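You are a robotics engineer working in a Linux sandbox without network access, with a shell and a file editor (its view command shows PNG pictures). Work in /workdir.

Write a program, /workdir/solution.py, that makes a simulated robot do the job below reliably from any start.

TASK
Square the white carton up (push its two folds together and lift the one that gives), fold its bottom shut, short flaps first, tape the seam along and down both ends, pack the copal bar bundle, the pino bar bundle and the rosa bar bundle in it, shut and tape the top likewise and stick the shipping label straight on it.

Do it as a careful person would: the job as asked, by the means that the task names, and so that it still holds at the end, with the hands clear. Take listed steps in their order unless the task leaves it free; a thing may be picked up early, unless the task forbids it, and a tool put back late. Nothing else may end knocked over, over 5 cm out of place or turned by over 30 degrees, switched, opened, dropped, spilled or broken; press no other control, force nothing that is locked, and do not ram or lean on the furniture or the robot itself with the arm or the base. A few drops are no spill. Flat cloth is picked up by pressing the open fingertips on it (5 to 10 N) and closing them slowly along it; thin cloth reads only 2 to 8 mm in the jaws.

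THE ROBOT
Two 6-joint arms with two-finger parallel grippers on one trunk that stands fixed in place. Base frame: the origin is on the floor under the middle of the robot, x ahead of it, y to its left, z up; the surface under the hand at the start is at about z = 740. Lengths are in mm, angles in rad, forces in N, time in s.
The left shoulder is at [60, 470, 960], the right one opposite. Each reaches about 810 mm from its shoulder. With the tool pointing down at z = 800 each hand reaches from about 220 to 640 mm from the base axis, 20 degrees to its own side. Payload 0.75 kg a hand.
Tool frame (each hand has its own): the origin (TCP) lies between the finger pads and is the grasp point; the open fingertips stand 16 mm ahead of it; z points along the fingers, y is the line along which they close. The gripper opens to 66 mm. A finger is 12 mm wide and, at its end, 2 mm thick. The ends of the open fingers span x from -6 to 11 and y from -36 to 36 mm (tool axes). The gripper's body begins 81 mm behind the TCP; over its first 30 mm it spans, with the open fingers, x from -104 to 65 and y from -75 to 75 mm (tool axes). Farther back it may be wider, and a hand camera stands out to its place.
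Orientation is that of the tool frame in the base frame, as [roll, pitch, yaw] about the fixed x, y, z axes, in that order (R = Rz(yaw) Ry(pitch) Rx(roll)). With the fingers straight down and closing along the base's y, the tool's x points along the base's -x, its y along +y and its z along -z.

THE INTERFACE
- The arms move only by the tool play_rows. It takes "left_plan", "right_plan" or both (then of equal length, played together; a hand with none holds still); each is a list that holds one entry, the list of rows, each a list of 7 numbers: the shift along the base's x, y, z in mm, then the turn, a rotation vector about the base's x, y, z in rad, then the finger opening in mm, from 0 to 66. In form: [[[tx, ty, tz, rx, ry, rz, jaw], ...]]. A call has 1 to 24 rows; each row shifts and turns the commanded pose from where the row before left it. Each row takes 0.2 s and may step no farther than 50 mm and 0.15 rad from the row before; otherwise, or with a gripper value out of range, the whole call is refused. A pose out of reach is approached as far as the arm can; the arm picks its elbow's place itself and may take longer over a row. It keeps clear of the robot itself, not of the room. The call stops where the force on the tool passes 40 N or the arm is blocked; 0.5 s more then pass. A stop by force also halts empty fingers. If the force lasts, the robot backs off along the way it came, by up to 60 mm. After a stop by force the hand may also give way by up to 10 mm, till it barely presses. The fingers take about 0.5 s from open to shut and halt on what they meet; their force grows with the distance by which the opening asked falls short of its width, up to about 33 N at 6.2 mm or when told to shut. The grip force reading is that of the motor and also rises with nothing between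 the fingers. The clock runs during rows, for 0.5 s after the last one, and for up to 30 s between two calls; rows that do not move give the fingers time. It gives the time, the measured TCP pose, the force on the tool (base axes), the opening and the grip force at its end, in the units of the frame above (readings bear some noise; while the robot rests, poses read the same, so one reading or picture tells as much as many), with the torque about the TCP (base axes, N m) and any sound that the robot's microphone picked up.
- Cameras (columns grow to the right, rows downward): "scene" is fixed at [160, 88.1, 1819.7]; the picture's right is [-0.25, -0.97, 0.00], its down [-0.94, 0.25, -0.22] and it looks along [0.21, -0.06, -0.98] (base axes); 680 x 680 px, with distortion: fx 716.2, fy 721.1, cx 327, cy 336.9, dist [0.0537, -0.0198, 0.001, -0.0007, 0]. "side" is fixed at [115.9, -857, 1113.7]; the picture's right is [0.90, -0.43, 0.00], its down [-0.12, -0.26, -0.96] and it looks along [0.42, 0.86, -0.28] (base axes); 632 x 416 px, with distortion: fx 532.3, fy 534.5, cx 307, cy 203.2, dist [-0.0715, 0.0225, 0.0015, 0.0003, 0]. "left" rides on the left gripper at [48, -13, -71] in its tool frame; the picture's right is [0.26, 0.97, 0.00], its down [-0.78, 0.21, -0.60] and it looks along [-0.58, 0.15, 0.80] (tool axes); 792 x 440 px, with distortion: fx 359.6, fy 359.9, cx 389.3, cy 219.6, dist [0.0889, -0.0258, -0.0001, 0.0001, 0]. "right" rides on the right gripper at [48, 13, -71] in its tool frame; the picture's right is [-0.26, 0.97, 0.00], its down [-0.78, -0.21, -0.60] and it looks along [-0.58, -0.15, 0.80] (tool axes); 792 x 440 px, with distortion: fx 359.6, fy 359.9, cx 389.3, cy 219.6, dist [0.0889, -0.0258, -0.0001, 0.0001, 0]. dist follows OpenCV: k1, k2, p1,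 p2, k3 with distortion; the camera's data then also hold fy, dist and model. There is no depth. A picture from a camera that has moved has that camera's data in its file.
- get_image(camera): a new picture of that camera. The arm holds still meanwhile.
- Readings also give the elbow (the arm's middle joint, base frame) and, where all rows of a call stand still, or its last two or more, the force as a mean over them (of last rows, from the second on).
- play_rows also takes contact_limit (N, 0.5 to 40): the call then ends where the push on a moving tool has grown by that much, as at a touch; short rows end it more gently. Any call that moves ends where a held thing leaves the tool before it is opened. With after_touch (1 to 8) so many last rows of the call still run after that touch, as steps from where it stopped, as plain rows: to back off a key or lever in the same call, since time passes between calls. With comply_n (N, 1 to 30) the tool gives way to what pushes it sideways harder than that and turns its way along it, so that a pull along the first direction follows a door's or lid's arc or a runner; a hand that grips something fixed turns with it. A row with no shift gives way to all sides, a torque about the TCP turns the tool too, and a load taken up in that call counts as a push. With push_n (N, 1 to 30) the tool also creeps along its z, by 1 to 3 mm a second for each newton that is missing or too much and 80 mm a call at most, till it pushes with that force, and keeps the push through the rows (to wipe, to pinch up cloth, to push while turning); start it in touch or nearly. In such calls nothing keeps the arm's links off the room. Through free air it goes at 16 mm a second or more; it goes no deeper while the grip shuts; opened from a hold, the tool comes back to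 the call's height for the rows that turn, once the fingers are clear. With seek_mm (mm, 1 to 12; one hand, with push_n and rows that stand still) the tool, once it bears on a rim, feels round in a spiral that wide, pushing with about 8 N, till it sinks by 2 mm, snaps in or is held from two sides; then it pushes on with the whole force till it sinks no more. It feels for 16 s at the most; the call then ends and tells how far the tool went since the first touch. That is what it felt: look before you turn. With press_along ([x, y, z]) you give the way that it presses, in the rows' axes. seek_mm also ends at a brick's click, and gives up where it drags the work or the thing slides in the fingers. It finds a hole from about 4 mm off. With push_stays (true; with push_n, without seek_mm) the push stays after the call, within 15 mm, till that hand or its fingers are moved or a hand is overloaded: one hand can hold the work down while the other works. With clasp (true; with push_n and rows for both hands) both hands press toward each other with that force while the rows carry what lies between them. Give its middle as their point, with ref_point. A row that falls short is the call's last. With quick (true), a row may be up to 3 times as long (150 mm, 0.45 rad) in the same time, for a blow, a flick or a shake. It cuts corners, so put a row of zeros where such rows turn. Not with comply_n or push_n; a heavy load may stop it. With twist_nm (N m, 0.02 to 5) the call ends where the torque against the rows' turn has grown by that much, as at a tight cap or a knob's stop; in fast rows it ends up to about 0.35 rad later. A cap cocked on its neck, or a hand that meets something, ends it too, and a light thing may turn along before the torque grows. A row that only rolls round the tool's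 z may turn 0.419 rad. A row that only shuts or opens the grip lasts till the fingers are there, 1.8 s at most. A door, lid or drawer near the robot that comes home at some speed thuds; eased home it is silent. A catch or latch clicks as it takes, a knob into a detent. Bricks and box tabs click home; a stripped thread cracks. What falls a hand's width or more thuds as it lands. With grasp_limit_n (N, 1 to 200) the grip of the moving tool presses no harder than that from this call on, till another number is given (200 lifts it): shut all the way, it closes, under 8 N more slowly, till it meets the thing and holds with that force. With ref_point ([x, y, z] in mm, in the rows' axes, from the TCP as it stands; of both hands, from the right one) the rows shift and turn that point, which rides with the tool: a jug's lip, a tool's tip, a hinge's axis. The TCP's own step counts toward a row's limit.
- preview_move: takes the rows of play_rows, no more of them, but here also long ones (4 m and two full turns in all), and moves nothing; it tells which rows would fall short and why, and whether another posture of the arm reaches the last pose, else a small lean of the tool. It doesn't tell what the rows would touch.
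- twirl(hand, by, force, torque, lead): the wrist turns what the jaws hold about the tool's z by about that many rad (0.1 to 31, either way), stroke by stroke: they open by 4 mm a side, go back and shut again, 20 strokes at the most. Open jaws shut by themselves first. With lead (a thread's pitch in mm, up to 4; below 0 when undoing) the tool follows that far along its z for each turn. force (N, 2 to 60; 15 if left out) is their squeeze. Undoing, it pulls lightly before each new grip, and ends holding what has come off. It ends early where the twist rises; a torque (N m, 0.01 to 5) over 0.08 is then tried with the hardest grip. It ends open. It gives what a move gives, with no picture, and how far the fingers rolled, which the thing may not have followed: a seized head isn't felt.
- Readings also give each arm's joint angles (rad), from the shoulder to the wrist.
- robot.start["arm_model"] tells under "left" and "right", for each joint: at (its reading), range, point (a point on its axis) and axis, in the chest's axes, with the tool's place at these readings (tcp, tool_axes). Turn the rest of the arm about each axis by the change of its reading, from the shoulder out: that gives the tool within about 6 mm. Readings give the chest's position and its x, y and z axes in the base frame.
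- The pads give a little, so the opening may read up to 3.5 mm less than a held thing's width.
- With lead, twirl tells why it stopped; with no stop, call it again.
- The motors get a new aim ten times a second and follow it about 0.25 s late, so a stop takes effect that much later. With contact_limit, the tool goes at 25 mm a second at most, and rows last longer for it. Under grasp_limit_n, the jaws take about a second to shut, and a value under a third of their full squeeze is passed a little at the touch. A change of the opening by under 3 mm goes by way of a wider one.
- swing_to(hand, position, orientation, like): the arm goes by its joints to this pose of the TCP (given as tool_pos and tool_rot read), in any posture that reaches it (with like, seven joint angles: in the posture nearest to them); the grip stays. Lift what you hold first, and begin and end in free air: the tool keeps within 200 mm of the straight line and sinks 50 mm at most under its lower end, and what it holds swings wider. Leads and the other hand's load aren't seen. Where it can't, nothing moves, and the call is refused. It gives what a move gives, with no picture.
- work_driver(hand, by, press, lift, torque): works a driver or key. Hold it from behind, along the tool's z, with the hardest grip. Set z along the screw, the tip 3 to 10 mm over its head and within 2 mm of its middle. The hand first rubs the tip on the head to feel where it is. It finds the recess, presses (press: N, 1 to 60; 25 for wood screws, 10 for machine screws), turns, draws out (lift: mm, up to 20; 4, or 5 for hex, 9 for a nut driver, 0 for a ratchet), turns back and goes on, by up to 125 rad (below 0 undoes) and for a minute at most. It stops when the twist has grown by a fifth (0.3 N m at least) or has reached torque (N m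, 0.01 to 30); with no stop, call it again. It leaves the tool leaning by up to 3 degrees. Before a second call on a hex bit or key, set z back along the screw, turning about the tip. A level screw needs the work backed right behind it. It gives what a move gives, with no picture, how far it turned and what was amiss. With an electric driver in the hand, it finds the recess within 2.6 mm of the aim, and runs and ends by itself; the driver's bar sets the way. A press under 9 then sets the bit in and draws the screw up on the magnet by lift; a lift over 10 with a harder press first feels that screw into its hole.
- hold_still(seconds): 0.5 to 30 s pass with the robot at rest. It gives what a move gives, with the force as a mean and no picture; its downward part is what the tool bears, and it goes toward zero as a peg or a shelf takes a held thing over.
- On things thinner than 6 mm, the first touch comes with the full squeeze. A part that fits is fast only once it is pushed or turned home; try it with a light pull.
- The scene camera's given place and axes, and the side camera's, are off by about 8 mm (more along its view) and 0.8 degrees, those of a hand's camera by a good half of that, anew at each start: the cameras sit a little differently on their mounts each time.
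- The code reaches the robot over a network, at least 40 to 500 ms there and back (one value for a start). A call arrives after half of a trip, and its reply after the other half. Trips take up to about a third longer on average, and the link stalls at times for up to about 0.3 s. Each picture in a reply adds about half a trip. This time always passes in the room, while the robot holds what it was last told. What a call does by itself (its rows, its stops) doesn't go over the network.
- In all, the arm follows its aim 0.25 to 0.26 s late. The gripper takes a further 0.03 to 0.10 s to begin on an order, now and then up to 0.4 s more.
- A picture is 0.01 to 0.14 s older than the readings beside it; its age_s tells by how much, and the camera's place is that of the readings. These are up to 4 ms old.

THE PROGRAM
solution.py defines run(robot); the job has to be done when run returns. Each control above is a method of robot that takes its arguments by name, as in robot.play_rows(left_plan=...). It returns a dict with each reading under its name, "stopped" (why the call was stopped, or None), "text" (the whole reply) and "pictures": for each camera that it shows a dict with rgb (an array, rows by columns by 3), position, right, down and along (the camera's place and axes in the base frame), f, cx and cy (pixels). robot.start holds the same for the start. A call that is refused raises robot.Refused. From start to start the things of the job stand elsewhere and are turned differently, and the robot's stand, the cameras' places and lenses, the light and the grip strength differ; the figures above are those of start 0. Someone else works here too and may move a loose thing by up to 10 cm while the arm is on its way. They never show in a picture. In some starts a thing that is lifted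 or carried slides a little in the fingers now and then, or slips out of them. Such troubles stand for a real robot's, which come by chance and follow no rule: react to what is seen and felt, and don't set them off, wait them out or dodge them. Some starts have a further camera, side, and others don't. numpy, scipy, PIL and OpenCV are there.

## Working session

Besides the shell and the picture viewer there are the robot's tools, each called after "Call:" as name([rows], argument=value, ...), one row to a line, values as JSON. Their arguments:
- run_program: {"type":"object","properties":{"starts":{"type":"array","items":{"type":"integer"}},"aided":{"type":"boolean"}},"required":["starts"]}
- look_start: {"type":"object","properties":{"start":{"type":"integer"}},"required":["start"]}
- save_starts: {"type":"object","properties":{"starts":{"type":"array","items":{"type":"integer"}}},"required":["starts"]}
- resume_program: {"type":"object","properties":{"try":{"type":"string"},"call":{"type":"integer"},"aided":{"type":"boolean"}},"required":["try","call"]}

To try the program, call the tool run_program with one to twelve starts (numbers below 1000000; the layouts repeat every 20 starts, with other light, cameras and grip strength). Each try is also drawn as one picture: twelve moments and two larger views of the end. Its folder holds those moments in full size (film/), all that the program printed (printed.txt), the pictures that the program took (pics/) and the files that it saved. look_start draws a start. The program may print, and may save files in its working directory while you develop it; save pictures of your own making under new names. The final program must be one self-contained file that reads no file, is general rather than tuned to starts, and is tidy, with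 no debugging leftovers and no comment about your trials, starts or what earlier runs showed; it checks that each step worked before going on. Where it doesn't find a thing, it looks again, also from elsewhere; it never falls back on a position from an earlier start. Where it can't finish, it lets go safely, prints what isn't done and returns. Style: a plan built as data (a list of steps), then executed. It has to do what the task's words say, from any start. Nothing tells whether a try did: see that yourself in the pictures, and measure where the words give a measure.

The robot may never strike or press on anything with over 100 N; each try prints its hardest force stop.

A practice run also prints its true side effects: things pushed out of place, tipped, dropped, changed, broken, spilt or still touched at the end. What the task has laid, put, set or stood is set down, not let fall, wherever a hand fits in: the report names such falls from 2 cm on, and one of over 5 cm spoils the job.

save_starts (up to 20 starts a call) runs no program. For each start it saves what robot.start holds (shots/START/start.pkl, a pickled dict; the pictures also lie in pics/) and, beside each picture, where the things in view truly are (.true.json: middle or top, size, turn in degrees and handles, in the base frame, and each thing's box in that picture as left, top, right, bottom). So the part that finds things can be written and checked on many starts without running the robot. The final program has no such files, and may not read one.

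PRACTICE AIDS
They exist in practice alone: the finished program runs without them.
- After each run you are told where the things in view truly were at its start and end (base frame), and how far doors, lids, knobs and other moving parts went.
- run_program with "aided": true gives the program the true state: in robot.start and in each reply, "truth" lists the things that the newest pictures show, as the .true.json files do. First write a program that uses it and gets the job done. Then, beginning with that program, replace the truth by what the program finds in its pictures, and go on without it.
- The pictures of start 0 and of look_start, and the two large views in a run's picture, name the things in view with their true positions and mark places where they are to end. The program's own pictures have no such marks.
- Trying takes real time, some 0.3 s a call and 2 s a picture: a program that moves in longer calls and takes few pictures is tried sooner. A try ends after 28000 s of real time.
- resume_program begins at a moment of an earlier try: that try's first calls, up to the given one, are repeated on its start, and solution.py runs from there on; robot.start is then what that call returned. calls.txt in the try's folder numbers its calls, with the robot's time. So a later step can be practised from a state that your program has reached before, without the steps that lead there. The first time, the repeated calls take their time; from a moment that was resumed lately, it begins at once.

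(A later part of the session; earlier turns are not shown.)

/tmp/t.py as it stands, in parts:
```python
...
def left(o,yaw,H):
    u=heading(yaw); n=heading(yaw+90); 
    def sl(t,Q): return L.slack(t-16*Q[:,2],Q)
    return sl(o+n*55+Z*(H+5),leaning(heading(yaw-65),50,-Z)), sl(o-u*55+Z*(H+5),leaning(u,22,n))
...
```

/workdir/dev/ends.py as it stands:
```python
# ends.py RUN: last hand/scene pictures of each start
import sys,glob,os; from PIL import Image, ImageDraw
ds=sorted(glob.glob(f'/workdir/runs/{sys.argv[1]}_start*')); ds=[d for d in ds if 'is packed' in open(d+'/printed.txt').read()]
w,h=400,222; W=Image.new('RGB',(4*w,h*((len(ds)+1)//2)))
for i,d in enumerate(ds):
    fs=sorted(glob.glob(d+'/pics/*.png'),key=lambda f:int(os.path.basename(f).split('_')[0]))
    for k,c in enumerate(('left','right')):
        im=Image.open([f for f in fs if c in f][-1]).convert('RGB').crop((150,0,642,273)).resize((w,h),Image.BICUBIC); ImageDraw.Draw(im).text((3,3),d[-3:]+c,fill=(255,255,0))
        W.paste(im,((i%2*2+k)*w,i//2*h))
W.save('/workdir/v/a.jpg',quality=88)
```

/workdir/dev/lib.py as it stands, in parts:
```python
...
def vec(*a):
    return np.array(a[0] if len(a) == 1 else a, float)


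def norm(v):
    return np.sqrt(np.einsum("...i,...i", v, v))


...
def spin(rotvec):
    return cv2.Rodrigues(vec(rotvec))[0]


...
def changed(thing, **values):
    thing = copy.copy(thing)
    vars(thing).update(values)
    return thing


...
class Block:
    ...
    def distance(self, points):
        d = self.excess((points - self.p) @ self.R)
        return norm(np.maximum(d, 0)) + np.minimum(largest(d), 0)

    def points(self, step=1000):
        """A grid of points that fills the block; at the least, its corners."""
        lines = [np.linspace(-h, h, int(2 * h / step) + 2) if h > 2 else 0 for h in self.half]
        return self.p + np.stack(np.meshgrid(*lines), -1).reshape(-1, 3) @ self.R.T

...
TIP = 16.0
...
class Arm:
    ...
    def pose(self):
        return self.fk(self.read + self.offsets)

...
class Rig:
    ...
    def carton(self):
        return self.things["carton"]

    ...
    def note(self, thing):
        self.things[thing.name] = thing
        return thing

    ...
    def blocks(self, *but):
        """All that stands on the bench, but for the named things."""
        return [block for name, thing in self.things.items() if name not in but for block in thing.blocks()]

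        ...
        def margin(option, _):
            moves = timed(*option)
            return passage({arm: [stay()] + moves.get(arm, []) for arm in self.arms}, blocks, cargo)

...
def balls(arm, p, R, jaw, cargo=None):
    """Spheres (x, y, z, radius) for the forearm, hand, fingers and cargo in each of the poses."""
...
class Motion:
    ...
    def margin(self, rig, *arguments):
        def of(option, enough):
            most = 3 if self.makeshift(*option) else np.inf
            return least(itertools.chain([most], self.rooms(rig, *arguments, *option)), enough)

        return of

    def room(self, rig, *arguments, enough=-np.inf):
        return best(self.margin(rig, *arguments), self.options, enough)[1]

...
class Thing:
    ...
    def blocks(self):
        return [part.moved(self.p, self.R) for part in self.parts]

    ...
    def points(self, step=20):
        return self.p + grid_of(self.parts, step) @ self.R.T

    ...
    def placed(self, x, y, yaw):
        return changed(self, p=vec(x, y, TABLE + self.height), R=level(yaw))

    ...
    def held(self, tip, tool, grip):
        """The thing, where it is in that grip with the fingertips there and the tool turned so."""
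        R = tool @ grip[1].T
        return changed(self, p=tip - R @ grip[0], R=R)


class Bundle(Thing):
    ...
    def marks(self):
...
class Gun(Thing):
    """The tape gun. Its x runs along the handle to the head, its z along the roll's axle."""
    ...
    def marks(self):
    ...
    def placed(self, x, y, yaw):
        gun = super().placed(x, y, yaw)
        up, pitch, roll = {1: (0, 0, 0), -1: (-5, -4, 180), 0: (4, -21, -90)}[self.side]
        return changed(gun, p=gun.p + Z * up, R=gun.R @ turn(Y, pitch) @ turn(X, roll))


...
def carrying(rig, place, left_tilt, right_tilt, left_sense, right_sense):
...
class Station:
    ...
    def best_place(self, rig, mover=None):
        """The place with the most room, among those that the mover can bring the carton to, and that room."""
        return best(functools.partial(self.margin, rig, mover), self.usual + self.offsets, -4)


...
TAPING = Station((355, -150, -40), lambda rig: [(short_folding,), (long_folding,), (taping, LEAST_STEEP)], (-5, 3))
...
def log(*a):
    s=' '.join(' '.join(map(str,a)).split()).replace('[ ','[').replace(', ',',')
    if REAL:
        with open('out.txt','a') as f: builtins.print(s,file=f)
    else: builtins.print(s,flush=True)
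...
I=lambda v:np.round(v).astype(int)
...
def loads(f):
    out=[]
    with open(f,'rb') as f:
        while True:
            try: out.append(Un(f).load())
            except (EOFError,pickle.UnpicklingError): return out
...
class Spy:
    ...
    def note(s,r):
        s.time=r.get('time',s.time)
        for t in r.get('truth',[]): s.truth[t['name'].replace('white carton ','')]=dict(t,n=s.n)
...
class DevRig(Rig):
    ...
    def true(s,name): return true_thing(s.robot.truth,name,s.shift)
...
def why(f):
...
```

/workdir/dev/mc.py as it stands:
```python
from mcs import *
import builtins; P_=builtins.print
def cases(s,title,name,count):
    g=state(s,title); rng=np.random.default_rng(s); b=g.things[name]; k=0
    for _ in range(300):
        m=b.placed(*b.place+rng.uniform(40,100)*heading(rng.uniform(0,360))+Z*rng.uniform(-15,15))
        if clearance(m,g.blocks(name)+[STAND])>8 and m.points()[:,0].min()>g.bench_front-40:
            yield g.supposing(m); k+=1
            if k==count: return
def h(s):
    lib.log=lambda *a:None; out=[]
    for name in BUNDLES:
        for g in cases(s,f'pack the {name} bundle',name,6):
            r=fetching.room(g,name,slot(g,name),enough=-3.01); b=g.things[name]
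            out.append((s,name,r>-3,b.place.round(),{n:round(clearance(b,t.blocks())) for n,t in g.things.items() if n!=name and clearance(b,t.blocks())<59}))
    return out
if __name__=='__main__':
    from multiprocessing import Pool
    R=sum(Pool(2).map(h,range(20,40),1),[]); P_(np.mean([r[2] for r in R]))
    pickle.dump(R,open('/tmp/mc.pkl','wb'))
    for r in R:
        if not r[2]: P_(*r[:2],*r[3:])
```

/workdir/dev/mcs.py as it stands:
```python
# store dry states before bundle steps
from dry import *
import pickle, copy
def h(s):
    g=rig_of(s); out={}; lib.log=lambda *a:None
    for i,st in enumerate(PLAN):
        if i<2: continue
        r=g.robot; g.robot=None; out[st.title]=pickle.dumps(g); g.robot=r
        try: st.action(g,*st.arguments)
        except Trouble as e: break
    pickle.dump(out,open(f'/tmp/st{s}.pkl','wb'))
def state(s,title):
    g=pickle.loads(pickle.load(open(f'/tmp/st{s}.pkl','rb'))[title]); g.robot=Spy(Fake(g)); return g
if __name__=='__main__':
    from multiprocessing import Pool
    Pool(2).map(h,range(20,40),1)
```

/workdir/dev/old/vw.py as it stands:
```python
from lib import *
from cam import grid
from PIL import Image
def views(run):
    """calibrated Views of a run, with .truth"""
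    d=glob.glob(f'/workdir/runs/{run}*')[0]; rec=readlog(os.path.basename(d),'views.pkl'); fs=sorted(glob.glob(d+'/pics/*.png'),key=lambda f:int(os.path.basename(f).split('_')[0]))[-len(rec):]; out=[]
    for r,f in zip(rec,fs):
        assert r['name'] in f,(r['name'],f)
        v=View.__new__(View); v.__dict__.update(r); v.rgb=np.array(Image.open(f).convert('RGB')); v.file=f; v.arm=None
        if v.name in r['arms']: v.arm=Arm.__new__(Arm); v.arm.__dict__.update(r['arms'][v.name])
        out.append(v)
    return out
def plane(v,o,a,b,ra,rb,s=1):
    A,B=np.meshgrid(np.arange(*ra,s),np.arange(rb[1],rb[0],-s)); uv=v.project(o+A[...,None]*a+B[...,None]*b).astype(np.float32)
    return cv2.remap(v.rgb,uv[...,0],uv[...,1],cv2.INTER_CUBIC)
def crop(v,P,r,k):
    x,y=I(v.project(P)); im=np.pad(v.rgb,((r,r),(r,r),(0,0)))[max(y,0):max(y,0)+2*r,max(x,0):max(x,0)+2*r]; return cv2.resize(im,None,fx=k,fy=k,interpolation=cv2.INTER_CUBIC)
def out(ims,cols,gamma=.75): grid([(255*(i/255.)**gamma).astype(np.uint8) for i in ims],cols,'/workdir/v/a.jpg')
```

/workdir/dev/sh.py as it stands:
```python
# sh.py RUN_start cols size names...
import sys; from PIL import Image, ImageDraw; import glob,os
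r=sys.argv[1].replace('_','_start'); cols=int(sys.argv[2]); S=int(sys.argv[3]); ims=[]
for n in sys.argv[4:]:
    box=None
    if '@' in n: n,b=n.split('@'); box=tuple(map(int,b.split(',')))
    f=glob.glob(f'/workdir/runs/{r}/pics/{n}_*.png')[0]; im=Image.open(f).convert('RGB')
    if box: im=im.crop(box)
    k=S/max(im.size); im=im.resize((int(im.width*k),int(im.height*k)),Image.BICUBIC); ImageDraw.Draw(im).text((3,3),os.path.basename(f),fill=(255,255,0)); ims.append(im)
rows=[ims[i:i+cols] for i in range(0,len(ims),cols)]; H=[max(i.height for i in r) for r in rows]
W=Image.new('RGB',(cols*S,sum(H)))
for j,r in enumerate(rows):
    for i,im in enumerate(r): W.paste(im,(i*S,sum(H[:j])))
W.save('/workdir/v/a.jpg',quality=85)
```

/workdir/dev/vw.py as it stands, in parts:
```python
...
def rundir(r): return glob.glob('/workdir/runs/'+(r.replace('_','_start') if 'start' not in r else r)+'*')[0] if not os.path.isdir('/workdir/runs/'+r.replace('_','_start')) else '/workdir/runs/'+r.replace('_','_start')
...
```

```bash
cd /workdir; for f in runs/06[6-9]*/out.txt runs/07[0-46-9]*/out.txt runs/08[0-3]*/out.txt runs/08[46]*/printed.txt; do grep "left the tool" $f | sed -E "s/.*Could not (.*): a move.*row ([0-9]+).*/\1 r\2/" | tr '\n' ';' | sed "s|^|$(echo $f | cut -d/ -f2): |;s/$/\n/"; done; cd dev; cat cl.py; cat ty.py | head -30
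```

```text
066_start56: fold the long bottom flaps r4;
067_start49: fold the long bottom flaps r5;
067_start56: take the tape gun for the bottom r8;
068_start56: take the tape gun for the top r16;take the tape gun for the top r8;
070_start56: tape the bottom r21;
071_start50: pack the copal bundle r9;pack the copal bundle r9;
074_start72: tape the bottom r12;
076_start75: lay the pino bundle aside r4;pack the pino bundle r9;lay the tape gun back after the top r23;
077_start86: take the hands clear r1;
077_start89: take the tape gun for the bottom r14;lay the tape gun back after the bottom r1;tape the bottom r12;
077_start94: tape the bottom r12;
077_start95: take the tape gun for the bottom r15;have the tape gun ready for the bottom r24;pack the rosa bundle r8;
078_start96: lay the pino bundle aside r1;
078_start98: take the tape gun for the bottom r16;have the tape gun ready for the bottom r6;
081_start86: pack the copal bundle r12;
083_start114: take the tape gun for the top r10;
083_start86: take the tape gun for the bottom r9;tape the bottom r17;
084_start118: lay the tape gun back after the bottom r13;
084_start120: pack the pino bundle r8;
084_start124: pack the copal bundle r9;pack the rosa bundle r1;take the tape gun for the top r16;
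084_start125: tape the bottom r11;
084_start128: tape the bottom r16;
086_start136: pack the copal bundle r9;lay the tape gun back after the top r23;
086_start138: lay the copal bundle aside r9;tape the bottom r14;
086_start139: take the tape gun for the bottom r15;have the tape gun ready for the bottom r24;
086_start140: pack the rosa bundle r9;
# cl.py RUN_start n0 n1 : hands in the box frame (u,n,z) per call
from vw import *
def show(r,n0,n1):
    d=rundir(r); g=loads(d+'/marks.pkl')[-1]['rig']
    for e in loads(d+'/log.pkl'):
        if n0<=e['n']<=n1:
            g.robot=Spy.__new__(Spy); g.robot.truth=e['truth']; c=g.true('carton') or g.carton; foot,u,n=c.axes; F=vec(u,n,Z); rows=[len(v[0]) for k,v in e['args'].items() if 'plan' in k]
            log(e['n'],e['control'][:4],rows,cstr(c),*[f"| {a.name[0]} {I(F@(a.tip-foot))} lag{I(F@(a.goal[0]-a.pose[0]))} F{I(F@a.force)} w{a.width:.0f}"+(f' q{np.round(a.read,2).tolist()}' if 'q' in os.environ else '') for a in e['arms'] if a.name[0] in os.environ.get('A','lr')],e['heard'],e['text'][:0])
a=sys.argv[1:]
for r,n0,n1 in zip(a[::3],a[1::3],a[2::3]): show(r,int(n0),int(n1))
# ty.py RUN..: true hold through take_gun
from vw import *
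import re
for d in sorted(sum((glob.glob(f'/workdir/runs/{r}*') for r in sys.argv[1:]),[])):
    txt=open(d+'/out.txt').read(); ms=[(m[1],int(m[2])) for m in re.finditer(r'^=\d+ (\S+) #(\d+)',txt,re.M)]; L=None; g=loads(d+'/marks.pkl')[-1]['rig']
    for k,((a,n0),(b,n1)) in enumerate(zip(ms,ms[1:]+[('',9999)])):
        if a!='take_gun': continue
        L=L or loads(d+'/log.pkl'); s=''; on=0
        for e in L:
            if n0<e['n']<=n1+2 and 'right_plan' in e['args']:
                on+=bool(on or 'grasp_limit_n' in e['args'])
                if on in(1,2,3,5):
                    g.left,g.right=g.arms=e['arms']; g.robot=Spy.__new__(Spy); g.robot.truth=e['truth']; h=gun_truth(g); R=g.right
                    s+=f" | {gstr(h)} w{R.width}"
        log(d[-11:-8]+d[-3:].replace('t','_'),n0,s)
```

```bash
cd /workdir; python3 dev/sh.py 086_138 2 750 250@330,0,680,350 268@330,0,680,350 269 276 281 287
```

```text
(no output)
```

View /workdir/v/a.jpg

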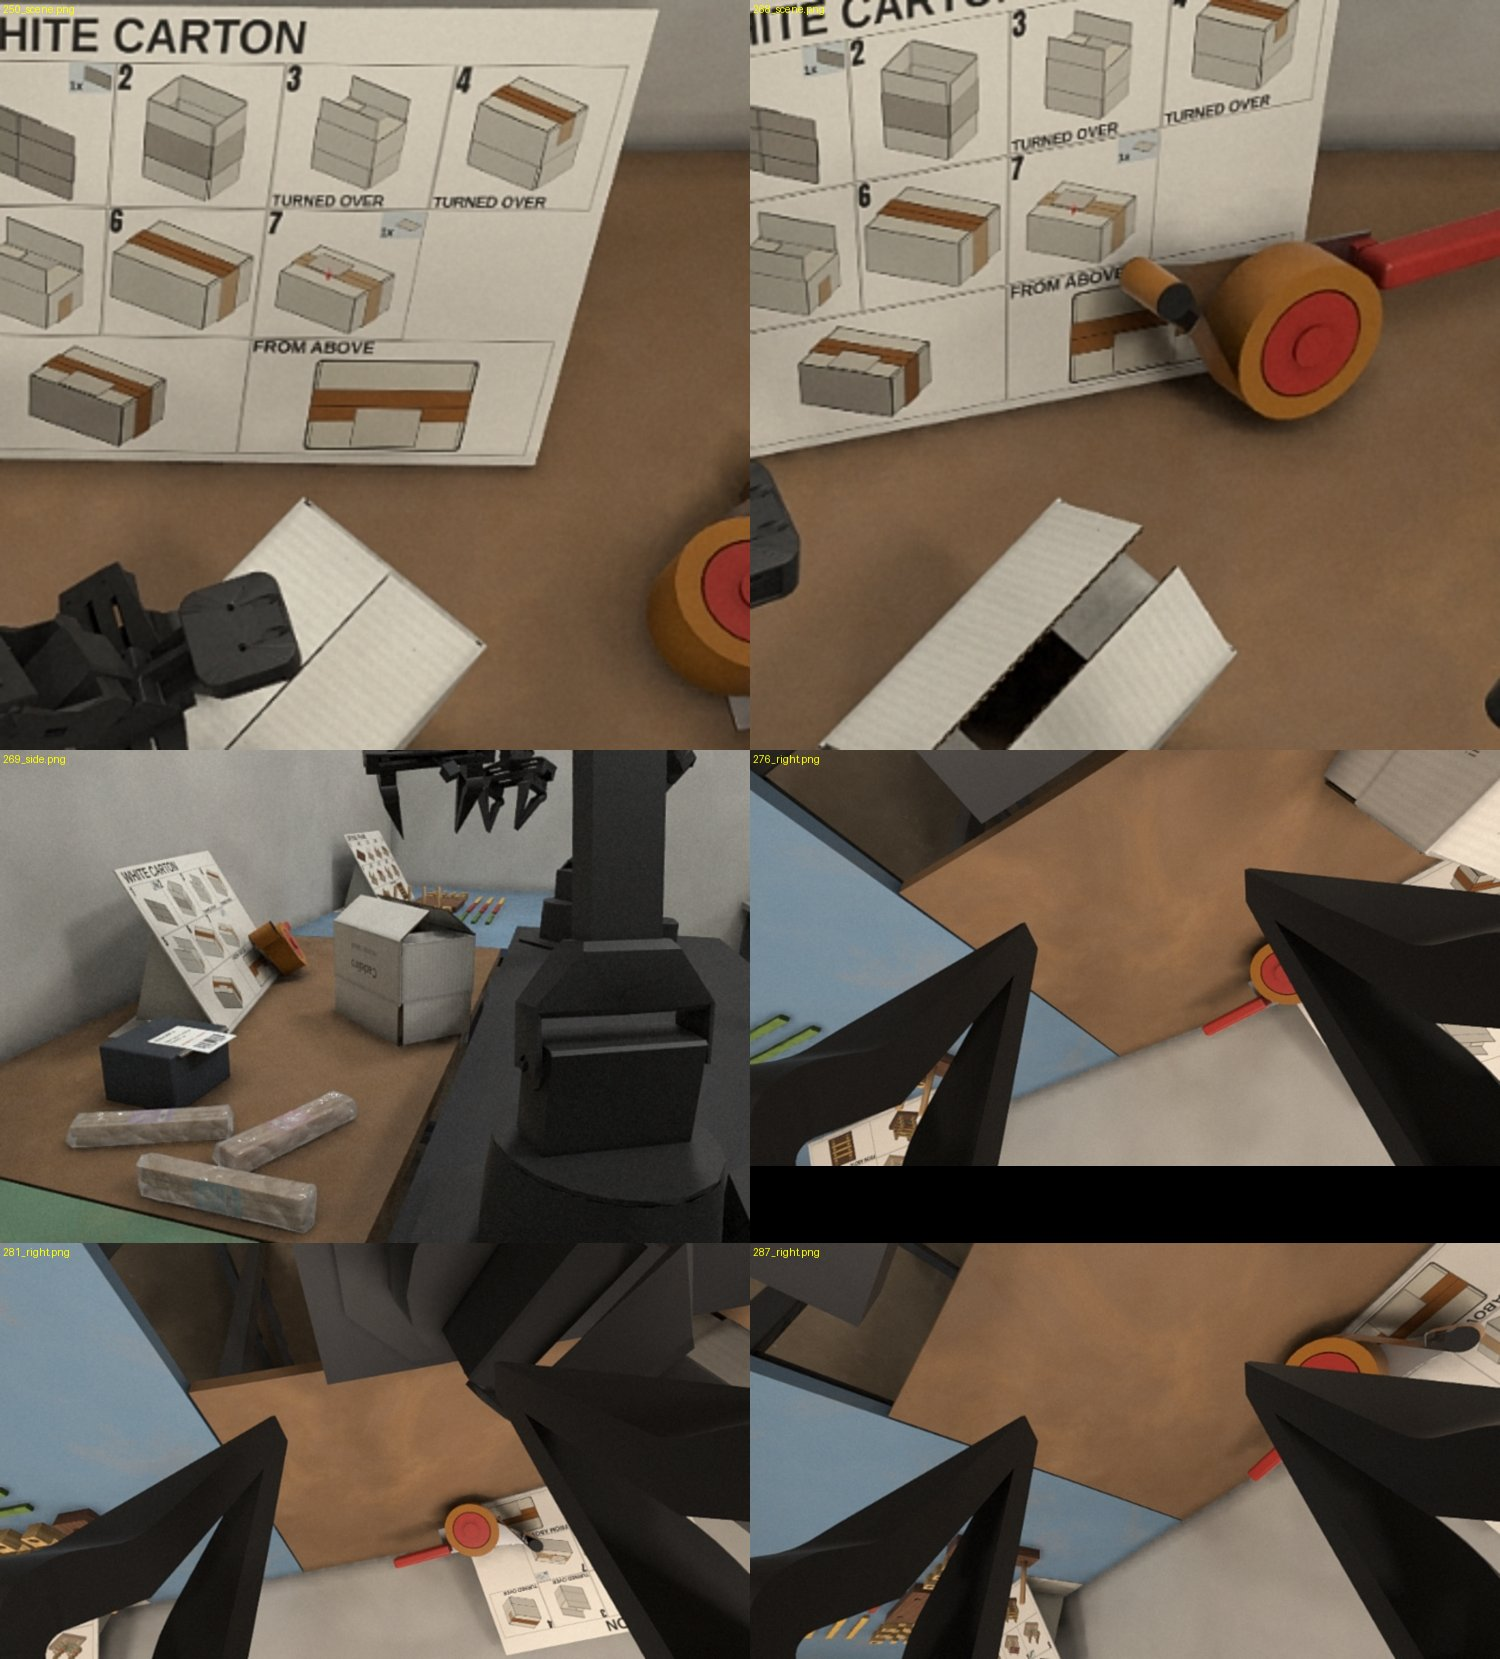

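```bash
cd /workdir/dev; export OMP_NUM_THREADS=1; sed -n '/^def gun_truth/,/^def [a-f,h-z]/p;/^def gstr/,+3p' harness.py | head -30; sed -n '/^class Spy/,/^class Dev/p' harness.py; python3 ty.py 070_start56 074_start72 077_start89 077_start94 083_start86 083_start114 077_start95 078_start98 083_start106 083_start108 2>&1 | cut -c1-260
```

```text
def gun_truth(g):
    t=g.robot.truth.get('red tape gun')
    if not t or not g.shift: return
    R=g.right; Q=R.pose[1]; h,c=[(g.shift[1]@vec(x)+g.shift[0]-R.tip)@Q for x in(t['handles'][0],t['centre'])]
    def rot(x): return turn(X,x[2])@level(x[1])@leaning(X,x[0],Z)
    def res(x):
        G=rot(x); return np.r_[57*(unit(G@(c-h))-unit(vec(94.3,16,0))),np.degrees(np.arccos((Q@G.T)[2,2]))-t['tilt'],x[2]/12]
    G=rot(least_squares(res,[47,0,0]).x); return vec(94.3,16,2)-G@c,G
def gstr(h):
def gstr(h):
    if not h: return '-'
    if not h: return '-'
    G=h[1]; return f'{I(h[0])}/{np.degrees(np.arcsin(G[0,2])):.1f}/{np.degrees(np.arcsin(G[0,1])):.1f}/t{np.degrees(np.arcsin(G[2,1])):.0f}'
    G=h[1]; return f'{I(h[0])}/{np.degrees(np.arcsin(G[0,2])):.1f}/{np.degrees(np.arcsin(G[0,1])):.1f}/t{np.degrees(np.arcsin(G[2,1])):.0f}'
class DevRig(Rig):
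class DevRig(Rig):
    shift=None; heard=""; fold_trim=0.; tapings=collections.Counter()
    def __getstate__(s): return {k:v for k,v in vars(s).items() if k not in('robot','album')}
    def __copy__(s): o=object.__new__(type(s)); vars(o).update(vars(s)); return o
    def true(s,name): return true_thing(s.robot.truth,name,s.shift)
    def call(s,control,**a):
        n=s.robot.n
        try: Rig.call(s,control,**a)
        finally:
            if s.robot.n>n and REAL:
                r=s.robot.reply; h=str(r.get('heard') or '')
                if h: log('  heard',f'#{s.robot.n}',{k:h.count(k) for k in('rip','snap','thud','click','crack') if k in h} or h)
                if r['stopped']: s.say(control)
                for k in r:
                    if 'out of reach' in k: s.say(control); log('#0',k,r[k])
class Spy:
    def __init__(s,robot): s.r=robot; s.start=robot.start; s.Refused=robot.Refused; s.n=0; s.pics=0; s.truth={}; s.time=0; s.note(s.start)
    def note(s,r):
        s.time=r.get('time',s.time)
        for t in r.get('truth',[]): s.truth[t['name'].replace('white carton ','')]=dict(t,n=s.n)
    def __getattr__(s,k):
        def f(**a):
            r=getattr(s.r,k)(**a); s.n+=1; s.note(r); s.reply=r; return r
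        return f
NAMES=dict(gun='red tape gun',feeder='label feeder',leaflet='leaflet',label='shipping label',**{n:n+' bar bundle' for n in BUNDLES})
def true_carton(T,fresh=0):
    n=max(t['n'] for k,t in T.items() if 'wall' in k or 'flap' in k); F={k:t for k,t in T.items() if t['n']>=n-fresh}; c=Carton('carton')
    c.opened=max((T[k] for k in('left wall','right wall') if k in T),key=lambda t:t['n'])['now']
    c.flaps=vec([[T.get(f'{s} {e} flap',{}).get('now',0) for s in('front','right','back','left')] for e in('bottom','top')])
    names=['white carton','right wall','back wall','left wall']+[f'{s} {e} flap' for e in('bottom','top') for s in('front','right','back','left')]
    m,p=map(vec,zip(*[(b.p,F[k]['centre']) for k,b in zip(names,c.parts) if k in F])); c.R=Rotation.align_vectors(p-p.mean(0),m-m.mean(0))[0].as_matrix(); c.p=p.mean(0)-c.R@m.mean(0); return c
def true_thing(T,name,shift=None):
    if 'white carton' not in T: return None
    if name=='carton': th=true_carton(T)
    else:
        t=T.get(NAMES[name])
        if not t: return None
        th=dict(gun=Gun,feeder=Feeder,leaflet=Leaflet,label=Label).get(name,Bundle)(name)
        th=th.placed(*(t['handles'][0] if name=='gun' else t['centre'])[:2],t['yaw']+90*(name!='gun')); th.tilt=t['tilt']
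        if name in BUNDLES or name=='label': th.p[2]=t['centre'][2]-12.5*(name!='label')
    if shift: th=changed(th,p=shift[1]@th.p+shift[0],R=shift[1]@th.R)
    return th
def cstr(c): return f"{I(c.place)} k{np.degrees(np.arcsin(np.clip(c.R[2,1],-1,1))):.0f} z{c.p[2]-740:.0f} o{c.opened:.0f} f{I(c.folds)}" if c.opened>8 else str(I(c.place))
def error_of(a,t):
    e=np.r_[(a.foot-t.foot)[:2],a.p[2]-t.p[2],wrap(a.yaw-t.yaw,180)]
    return np.r_[e,a.opened-t.opened,a.folds-t.folds] if a.name=='carton' and t.opened>8 else e
def gun_truth(g):
    t=g.robot.truth.get('red tape gun')
    if not t or not g.shift: return
    R=g.right; Q=R.pose[1]; h,c=[(g.shift[1]@vec(x)+g.shift[0]-R.tip)@Q for x in(t['handles'][0],t['centre'])]
    def rot(x): return turn(X,x[2])@level(x[1])@leaning(X,x[0],Z)
    def res(x):
        G=rot(x); return np.r_[57*(unit(G@(c-h))-unit(vec(94.3,16,0))),np.degrees(np.arccos((Q@G.T)[2,2]))-t['tilt'],x[2]/12]
    G=rot(least_squares(res,[47,0,0]).x); return vec(94.3,16,2)-G@c,G
def gstr(h):
    if not h: return '-'
    G=h[1]; return f'{I(h[0])}/{np.degrees(np.arcsin(G[0,2])):.1f}/{np.degrees(np.arcsin(G[0,1])):.1f}/t{np.degrees(np.arcsin(G[2,1])):.0f}'
class DevRig(Rig):
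070_56 199 | [38 -1 -16]/0.0/-0.8/t-0 w21.8 | [46 -2 -17]/51.6/-0.7/t2 w21.8 | [46 -2 -16]/51.3/-0.9/t2 w21.6
070_56 233 | [-48 -295 -166]/0.0/18.1/t-34 w66.0 | [227 0 -341]/0.0/-42.1/t-20 w66.0 | [136 -50 -281]/0.0/5.0/t4 w66.0 | [293 -102 -270]/19.3/23.6/t-4 w66.0
070_56 298 | [-31 -287 -194]/0.0/17.1/t-30 w65.8 | [225 -11 -344]/0.0/-44.9/t-18 w65.8 | [140 -49 -282]/0.0/6.0/t3 w65.8 | [295 -103 -270]/19.2/23.3/t-4 w65.8
070_56 336 | [-40 -298 -166]/0.0/15.0/t-35 w66.0 | [229 5 -341]/0.0/-41.0/t-20 w66.0 | [138 -50 -281]/0.0/4.9/t3 w66.0 | [296 -106 -270]/19.3/22.8/t-4 w66.0
074_72 217 | [41 1 -17]/0.0/-0.6/t0 w22.0 | [47 2 -23]/48.0/-1.0/t-1 w22.0 | [48 3 -22]/48.6/-0.8/t1 w22.0 | [53 -1 -21]/49.1/-0.2/t-3 w22.0
077_89 192 | [37 1 -16]/0.0/-1.6/t0 w21.8 | [107 -3 165]/0.4/-1.3/t1 w0.0 | [101 44 227]/0.5/-15.0/t1 w10.0 | [101 173 278]/-0.1/43.5/t1 w10.0
077_89 245 | [37 2 -16]/0.0/-1.4/t-0 w21.8 | [30 3 14]/77.5/-1.1/t-12 w23.7 | [30 5 14]/78.2/-0.7/t-8 w23.5 | [30 -2 17]/43.7/1.2/t-5 w22.1
077_89 347 | [38 1 -17]/0.0/-1.6/t0 w21.8 | [44 2 -18]/50.8/-1.5/t-0 w21.8 | [43 2 -18]/50.6/-0.8/t0 w21.8
077_89 403 | [38 1 -17]/0.0/-1.7/t0 w21.8 | [42 3 -18]/50.7/-1.1/t-3 w21.8 | [43 2 -19]/51.4/-0.8/t1 w21.7 | [44 -3 -15]/50.3/-0.3/t-2 w21.7
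077_89 631 | [36 1 -17]/0.0/-2.6/t0 w22.1 | [41 2 -18]/51.7/-0.8/t-1 w21.8 | [41 3 -18]/51.6/-1.2/t-2 w21.7 | [42 -3 -14]/52.0/-0.4/t-0 w21.7
077_94 249 | [37 0 -16]/0.0/-0.6/t0 w21.8 | [42 -2 -17]/50.8/-0.7/t3 w21.8 | [42 0 -17]/50.6/-0.6/t-2 w21.8
077_94 306 | [38 0 -17]/0.1/-1.4/t-0 w21.8 | [44 -1 -17]/50.5/-0.5/t1 w21.8 | [43 -2 -17]/50.3/-0.4/t0 w21.8 | [44 0 -16]/50.1/-0.8/t-1 w21.8
077_94 540 | [39 -1 -17]/0.2/-1.2/t0 w21.8 | [44 -2 -17]/50.7/-0.7/t3 w21.8 | [44 -1 -17]/50.5/-0.9/t-1 w21.8 | [44 -1 -16]/50.4/-0.8/t0 w21.8
077_95 195 | [40 -2 -16]/0.1/-0.9/t0 w22.0 | [112 -2 186]/1.2/-0.9/t1 w0.0 | [130 37 247]/1.8/-2.2/t1 w9.9 | [-190 231 322]/-0.0/-56.9/t11 w65.9
077_95 272 | [40 -2 -17]/0.0/-1.5/t0 w22.0 | [48 -3 -17]/51.8/-0.5/t3 w21.8 | [47 -3 -17]/51.8/-0.3/t0 w21.8 | [48 1 -12]/51.5/-0.7/t-0 w21.8
077_95 540 | [39 -1 -18]/0.0/-1.3/t0 w22.1 | [48 -1 -18]/51.2/0.2/t-2 w21.8 | [48 -3 -17]/51.7/-0.1/t1 w21.8 | [48 0 -12]/51.6/-0.3/t1 w21.8
078_98 192 | [40 1 -17]/0.0/-0.0/t0 w22.1 | [46 -1 -20]/49.5/-1.1/t3 w21.9 | [47 1 -20]/49.5/-1.1/t1 w21.8 | [50 -1 -18]/49.9/-0.6/t0 w21.8
078_98 281 | [41 1 -17]/0.0/-1.3/t0 w21.9 | [47 0 -19]/49.9/-1.2/t1 w21.9 | [47 2 -19]/49.6/-1.1/t-1 w21.8 | [50 -1 -18]/50.2/-0.8/t-1 w21.8
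078_98 358 | [40 1 -18]/0.0/-0.8/t0 w21.9 | [47 1 -20]/48.9/-0.5/t-1 w21.9 | [48 1 -19]/49.8/-0.8/t1 w21.8 | [43 -1 -17]/50.3/-0.8/t-0 w21.8
078_98 427 | [39 1 -16]/0.0/-1.4/t0 w21.9 | [113 0 193]/0.9/-1.2/t1 w0.0 | [138 56 260]/1.4/-24.9/t1 w10.0 | [46 153 283]/-0.7/32.7/t1 w10.0
83_106 191 | [39 0 -16]/0.0/-0.7/t0 w21.8 | [44 2 -18]/50.0/-1.1/t-3 w21.8 | [44 0 -19]/50.4/-0.6/t-0 w21.7 | [44 -4 -14]/49.6/-1.2/t1 w21.7
83_106 411 | [40 0 -17]/0.0/-0.8/t0 w21.8 | [45 1 -19]/49.5/-1.4/t-1 w21.8 | [46 0 -19]/50.4/-0.7/t-1 w21.7 | [46 -2 -15]/49.7/-0.5/t-1 w21.7
83_108 224 | [39 0 -17]/0.0/-0.9/t0 w21.9 | [44 1 -19]/49.0/-0.8/t-0 w21.9 | [44 0 -19]/48.8/-1.2/t-1 w21.8 | [44 -2 -18]/49.0/-0.9/t1 w21.8
83_108 320 | [39 0 -18]/0.0/-0.9/t0 w21.9 | [43 0 -20]/48.1/-1.5/t-0 w21.9 | [45 1 -20]/47.9/-0.9/t-3 w21.8 | [44 -1 -20]/47.7/-1.4/t-3 w21.8
83_108 541 | [41 0 -13]/0.0/-1.0/t0 w21.9 | [44 0 -15]/51.1/-1.0/t-1 w21.9 | [44 0 -15]/50.8/-0.7/t-1 w21.8 | [44 -2 -14]/51.0/-1.0/t-1 w21.8
83_114 251 | [42 0 -17]/0.0/-0.1/t0 w22.0 | [48 -1 -16]/51.5/-0.3/t1 w22.0 | [48 0 -16]/51.4/0.2/t-0 w21.8 | [48 0 -14]/51.0/-0.2/t-1 w21.8
83_114 508 | [40 -1 -16]/0.0/-0.2/t0 w22.0 | [85 19 109]/0.7/-0.7/t1 w0.0 | [85 18 230]/1.0/-0.7/t1 w12.1 | [43 73 275]/-0.4/16.0/t0 w12.1
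83_114 546 | [38 0 -18]/0.0/-0.1/t0 w22.0 | [44 1 -17]/50.8/-0.3/t-3 w22.0 | [44 0 -17]/51.1/-0.5/t-2 w21.8 | [45 0 -16]/50.8/-0.6/t-1 w21.8
083_86 163 | [40 -1 -17]/0.0/-0.6/t0 w22.0 | [75 11 102]/0.9/-1.5/t1 w0.0 | [74 11 221]/1.3/-1.6/t1 w12.2 | [14 -16 276]/-0.0/14.2/t3 w12.2
083_86 202 | [39 -1 -16]/0.0/-0.1/t0 w22.0 | [44 -2 -15]/51.6/-0.8/t1 w22.0 | [44 -2 -15]/51.2/-1.0/t-0 w21.7 | [43 -1 -15]/51.2/-1.1/t-0 w21.7
083_86 270 | [39 -2 -17]/0.0/-1.7/t0 w22.0 | [43 -1 -16]/50.8/-0.6/t1 w22.0 | [44 -2 -16]/51.4/-1.3/t2 w21.7
083_86 324 | [37 -1 -16]/0.0/-1.7/t0 w22.0 | [42 -2 -15]/53.5/-0.5/t0 w22.0 | [43 -1 -16]/53.5/-0.4/t-1 w21.7 | [42 0 -15]/53.3/-0.9/t-1 w21.7
083_86 565 | [37 -1 -16]/0.3/-2.1/t0 w22.0 | [42 -1 -16]/53.9/-0.7/t-2 w22.0 | [42 -2 -16]/54.6/-0.4/t-1 w21.7 | [41 -1 -15]/54.1/-0.9/t-0 w21.7
083_86 633 | [35 -2 -16]/0.0/-1.2/t0 w22.0 | [41 -1 -16]/55.8/-0.9/t1 w22.0 | [40 -1 -16]/55.6/-0.8/t-2 w21.7 | [40 0 -15]/55.6/-1.2/t-3 w21.7
```

```bash
cd /workdir/dev; export OMP_NUM_THREADS=1; cat > hs.py <<'E'
from vw import *
for r in sys.argv[1:]:
    d=rundir(r); g=loads(d+'/marks.pkl')[-1]['rig']; L=loads(d+'/log.pkl')
    for i,e in enumerate(L):
        if 'left the tool' in e['text'] and 'right hand' in e['text'] and 'right_plan' in e['args']:
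            import re; row=int(re.search(r'row (\d+)',e['text'])[1]); rows=e['args']['right_plan'][0]; b=L[i-1]
            g.left,g.right=g.arms=b['arms']; g.robot=Spy.__new__(Spy); g.robot.truth=b['truth']; c=g.true('carton'); R=g.right
            if not R.carried[0] or 'grasp_limit_n' in e['args']: continue
            p,Q=R.goal; s=[]; gun=Gun('gun'); lb=balls(g.left,g.left.pose[0][None],g.left.pose[1][None],[54])[0]
            for k,x in enumerate(rows):
                p=p+x[:3]; Q=spin(vec(x[3:6]))@Q; h=gun.held(p+TIP*Q[:,2],Q,gun.hold); P=h.points(8)
                s.append(f"{k+1}:{min(bl.distance(P).min() for bl in c.blocks()):.0f}/{g.things['leaflet'].blocks()[0].distance(P).min():.0f}/{(norm(P[:,None]-lb[:,:3])-lb[:,3]).min():.0f}")
            t=e['truth']['red tape gun']; a=e['arms'][1]
            log(r,e['n'],'row',row,'of',len(rows),'heard',e['heard'],'w',a.width,'F',I(a.force),'gun',t['centre'],t['tilt'],'n',t['n'],'expected',I((lambda h:h.p+h.R@vec(94,16,2))(gun.held(a.tip,a.pose[1],gun.hold))))
            log('   carton/leaflet/lefthand',*s)
E
python3 hs.py 070_56 074_72 077_89 077_94 083_86 076_75
```

```text
070_56 211 row 21 of 24 heard thud w 0.0 F [-1 0 0] gun [407.0,-546.0,990.0] 52 n 210 expected [443 -413 1039]
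carton/leaflet/lefthand 1:204/93/356 2:194/80/346 3:185/79/334 4:175/80/322 5:166/81/311 6:157/83/300 7:148/87/290 8:140/89/281 9:132/91/272 10:125/94/264 11:119/97/258 12:114/101/252 13:110/106/247 14:107/111/243 15:104/116/240 16:102/121/237 17:101/127/229 18:98/133/217 19:89/139/206 20:80/144/196 21:73/150/187 22:66/156/179 23:60/161/172 24:55/167/164
074_72 237 row 12 of 14 heard thud w 0.0 F [4 0 1] gun [495.0,-286.0,1087.0] 88 n 236 expected [564 -322 955]
carton/leaflet/lefthand 1:33/172/161 2:26/152/160 3:22/143/157 4:18/135/155 5:15/127/152 6:11/120/150 7:9/113/148 8:6/107/147 9:4/102/146 10:1/94/144 11:-0/82/145 12:-1/71/145 13:-2/60/146 14:-2/60/146
077_89 284 row 1 of 1 heard w 0.0 F [-3 1 -2] gun [344.0,-633.0,769.0] 0 n 284 expected [444 -551 992]
carton/leaflet/lefthand 1:221/103/481
077_89 360 row 12 of 24 heard thud w 0.0 F [0 0 0] gun [395.0,-583.0,994.0] 51 n 359 expected [420 -506 1020]
carton/leaflet/lefthand 1:227/163/369 2:215/149/357 3:205/138/347 4:195/130/338 5:187/128/329 6:179/129/321 7:173/130/313 8:167/129/306 9:162/131/301 10:158/133/296 11:155/136/292 12:150/140/288 13:138/143/275 14:127/147/264 15:116/151/253 16:106/155/243 17:97/159/233 18:88/163/224 19:80/167/214 20:73/171/206 21:67/174/198 22:61/177/191 23:55/181/185 24:49/183/179
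077_94 263 row 12 of 24 heard w 0.0 F [2 0 1] gun [389.0,-513.0,988.0] 51 n 262 expected [409 -441 1023]
carton/leaflet/lefthand 1:168/140/307 2:158/127/299 3:149/120/290 4:141/118/282 5:133/119/273 6:125/121/264 7:118/124/255 8:111/125/247 9:106/127/239 10:101/129/233 11:97/132/227 12:94/135/223 13:91/139/220 14:90/143/217 15:89/147/216 16:89/151/208 17:84/156/197 18:76/161/187 19:69/165/178 20:62/170/170 21:57/175/163 22:52/179/155 23:47/183/148 24:43/187/141
083_86 282 row 17 of 24 heard thud w 0.0 F [2 0 1] gun [419.0,-519.0,769.0] 0 n 282 expected [398 -364 1037]
carton/leaflet/lefthand 1:100/138/243 2:91/126/233 3:85/120/222 4:79/116/213 5:74/117/204 6:70/120/195 7:66/124/188 8:62/126/181 9:60/128/176 10:58/132/171 11:57/135/167 12:56/139/165 13:56/144/163 14:57/149/162 15:57/154/162 16:58/159/157 17:55/165/147 18:50/170/137 19:45/176/129 20:42/181/121 21:38/186/115 22:36/191/109 23:33/196/104 24:31/200/99
076_75 521 row 23 of 23 heard w 0.0 F [1 0 1] gun [505.0,-539.0,769.0] 0 n 521 expected [495 -518 726]
carton/leaflet/lefthand 1:254/72/459 2:250/65/459 3:246/59/458 4:243/53/459 5:240/48/461 6:243/61/462 7:237/63/463 8:231/66/464 9:226/67/465 10:222/68/466 11:219/69/467 12:217/69/469 13:215/67/473 14:212/70/477 15:211/75/481 16:211/83/485 17:210/91/489 18:210/98/493 19:211/105/497 20:212/112/502 21:214/121/508 22:218/129/514 23:218/129/514
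```

```bash
cd /workdir/dev; export OMP_NUM_THREADS=1; cat > t130.py <<'E'
from mc import *
g=state(30,'place the carton to shut its bottom'); P_(g.carton.place,g.bench_front,g.things['leaflet'].place,g.things['gun'].place,g.shift and g.shift[0])
c=g.carton
for dx,dy in (0,0),(5,-3):
  for o in 86.4,93.6:
    g.note(changed(c,opened=o).placed(325+dx,-187.5+dy,-44)); t=time.time()
    P_(dx,o,why(lambda:TAPING.margin(g,None,g.carton.place,-40))); pl,m=TAPING.best_place(g,carrying); P_('  ',pl,m,carrying.room(g,pl),why(lambda:carrying.room(g,pl)),round(time.time()-t))
E
time python3 t130.py; sed -n 120,160p ../runs/086_start130/calls.txt | tr '\n' ';'; grep "^\*30" /tmp/dry.txt | cut -c1-900
```

```text
[ 341.9 -185.2  -22. ] 188.0 [ 618.1 -177.3    1.1] [ 307.2 -504.3   -5.4] [-0.  -4.2  0. ]
0 86.4 m-10 l.reach[0]
choose work [319 -186 -52] m3 42s
   [ 319. -186.  -52.] 2.6520182521213655 -2.3479817478786345 m-2 l.reach[0] 44
0 93.6 m-10 l.reach[10]
choose work [319 -186 -52] m3 46s
   [ 319. -186.  -52.] 2.8989089077333574 -2.1010910922666426 m-2 l.reach[19] 48
5 86.4 m-10 l.reach[0]
choose work [319 -150 -46] m-2 47s
   [ 319. -150.  -46.] -2.318286034099856 -7.318286034099856 m-7 l.reach[0] 49
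5 93.6 m-10 l.reach[10]
choose work [319 -186 -52] m3 45s
   [ 319. -186.  -52.] 2.8989089077333574 -2.1010910922666426 m-2 l.reach[0] 46
120 235.2 s hold_still;121 235.3 s get_image;122 235.6 s get_image;123 235.8 s get_image;124 236.0 s get_image;125 271.4 s play_rows;126 274.8 s play_rows;127 275.9 s hold_still;128 276.0 s get_image;129 276.3 s get_image;130 276.4 s get_image;131 276.7 s get_image;132 278.2 s play_rows;133 281.5 s play_rows;134 287.3 s play_rows;135 288.5 s play_rows;136 293.9 s play_rows;137 295.7 s play_rows;138 296.8 s hold_still;139 296.9 s get_image;140 297.2 s get_image;141 297.4 s get_image;142 297.6 s get_image;143 329.9 s play_rows;144 332.1 s play_rows;145 335.7 s play_rows;146 339.3 s play_rows;147 340.4 s hold_still;148 340.5 s get_image;149 340.7 s get_image;150 340.9 s get_image;151 341.1 s get_image;152 373.4 s play_rows;153 375.6 s play_rows;154 379.2 s play_rows;155 382.9 s play_rows;156 384.0 s hold_still;157 384.1 s get_image;158 384.3 s get_image;159 384.5 s get_image;160 384.7 s get_image;
real	3m8.174s
user	3m7.393s
sys	0m0.059s
```

```bash
cd /workdir; python3 dev/ends.py 086; cat dev/lb.py
```

```text
# lb.py RUN..: label truth through the label step
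from vw import *
import re
for d in sorted(sum((glob.glob(f'/workdir/runs/{r}*') for r in sys.argv[1:]),[])):
    txt=open(d+'/out.txt').read(); m=re.search(r'stick_label #(\d+)',txt)
    if not m: continue
    g=loads(d+'/marks.pkl')[-1]['rig']; s=''; last=None
    for e in loads(d+'/log.pkl'):
        if e['n']>int(m[1]) and e['control']=='play_rows':
            g.left,g.right=g.arms=e['arms']; g.robot=Spy.__new__(Spy); g.robot.truth=e['truth']; t=g.true('label'); L=g.left; c=g.true('carton')
            if last is not None and (norm(t.p-last.p)>1.5 or t.yaw!=last.yaw or t.tilt!=last.tilt): s+=f" | {e['n']} {I((t.p-L.tip)@L.pose[1])} h{wrap(t.yaw-yaw_of(L.pose[1][:,2])):.0f} c{wrap(t.yaw-c.yaw):.0f} t{t.tilt} w{L.width}"
            last=t
    log(d[-11:-8]+d[-3:].replace('t','_'),s)
```

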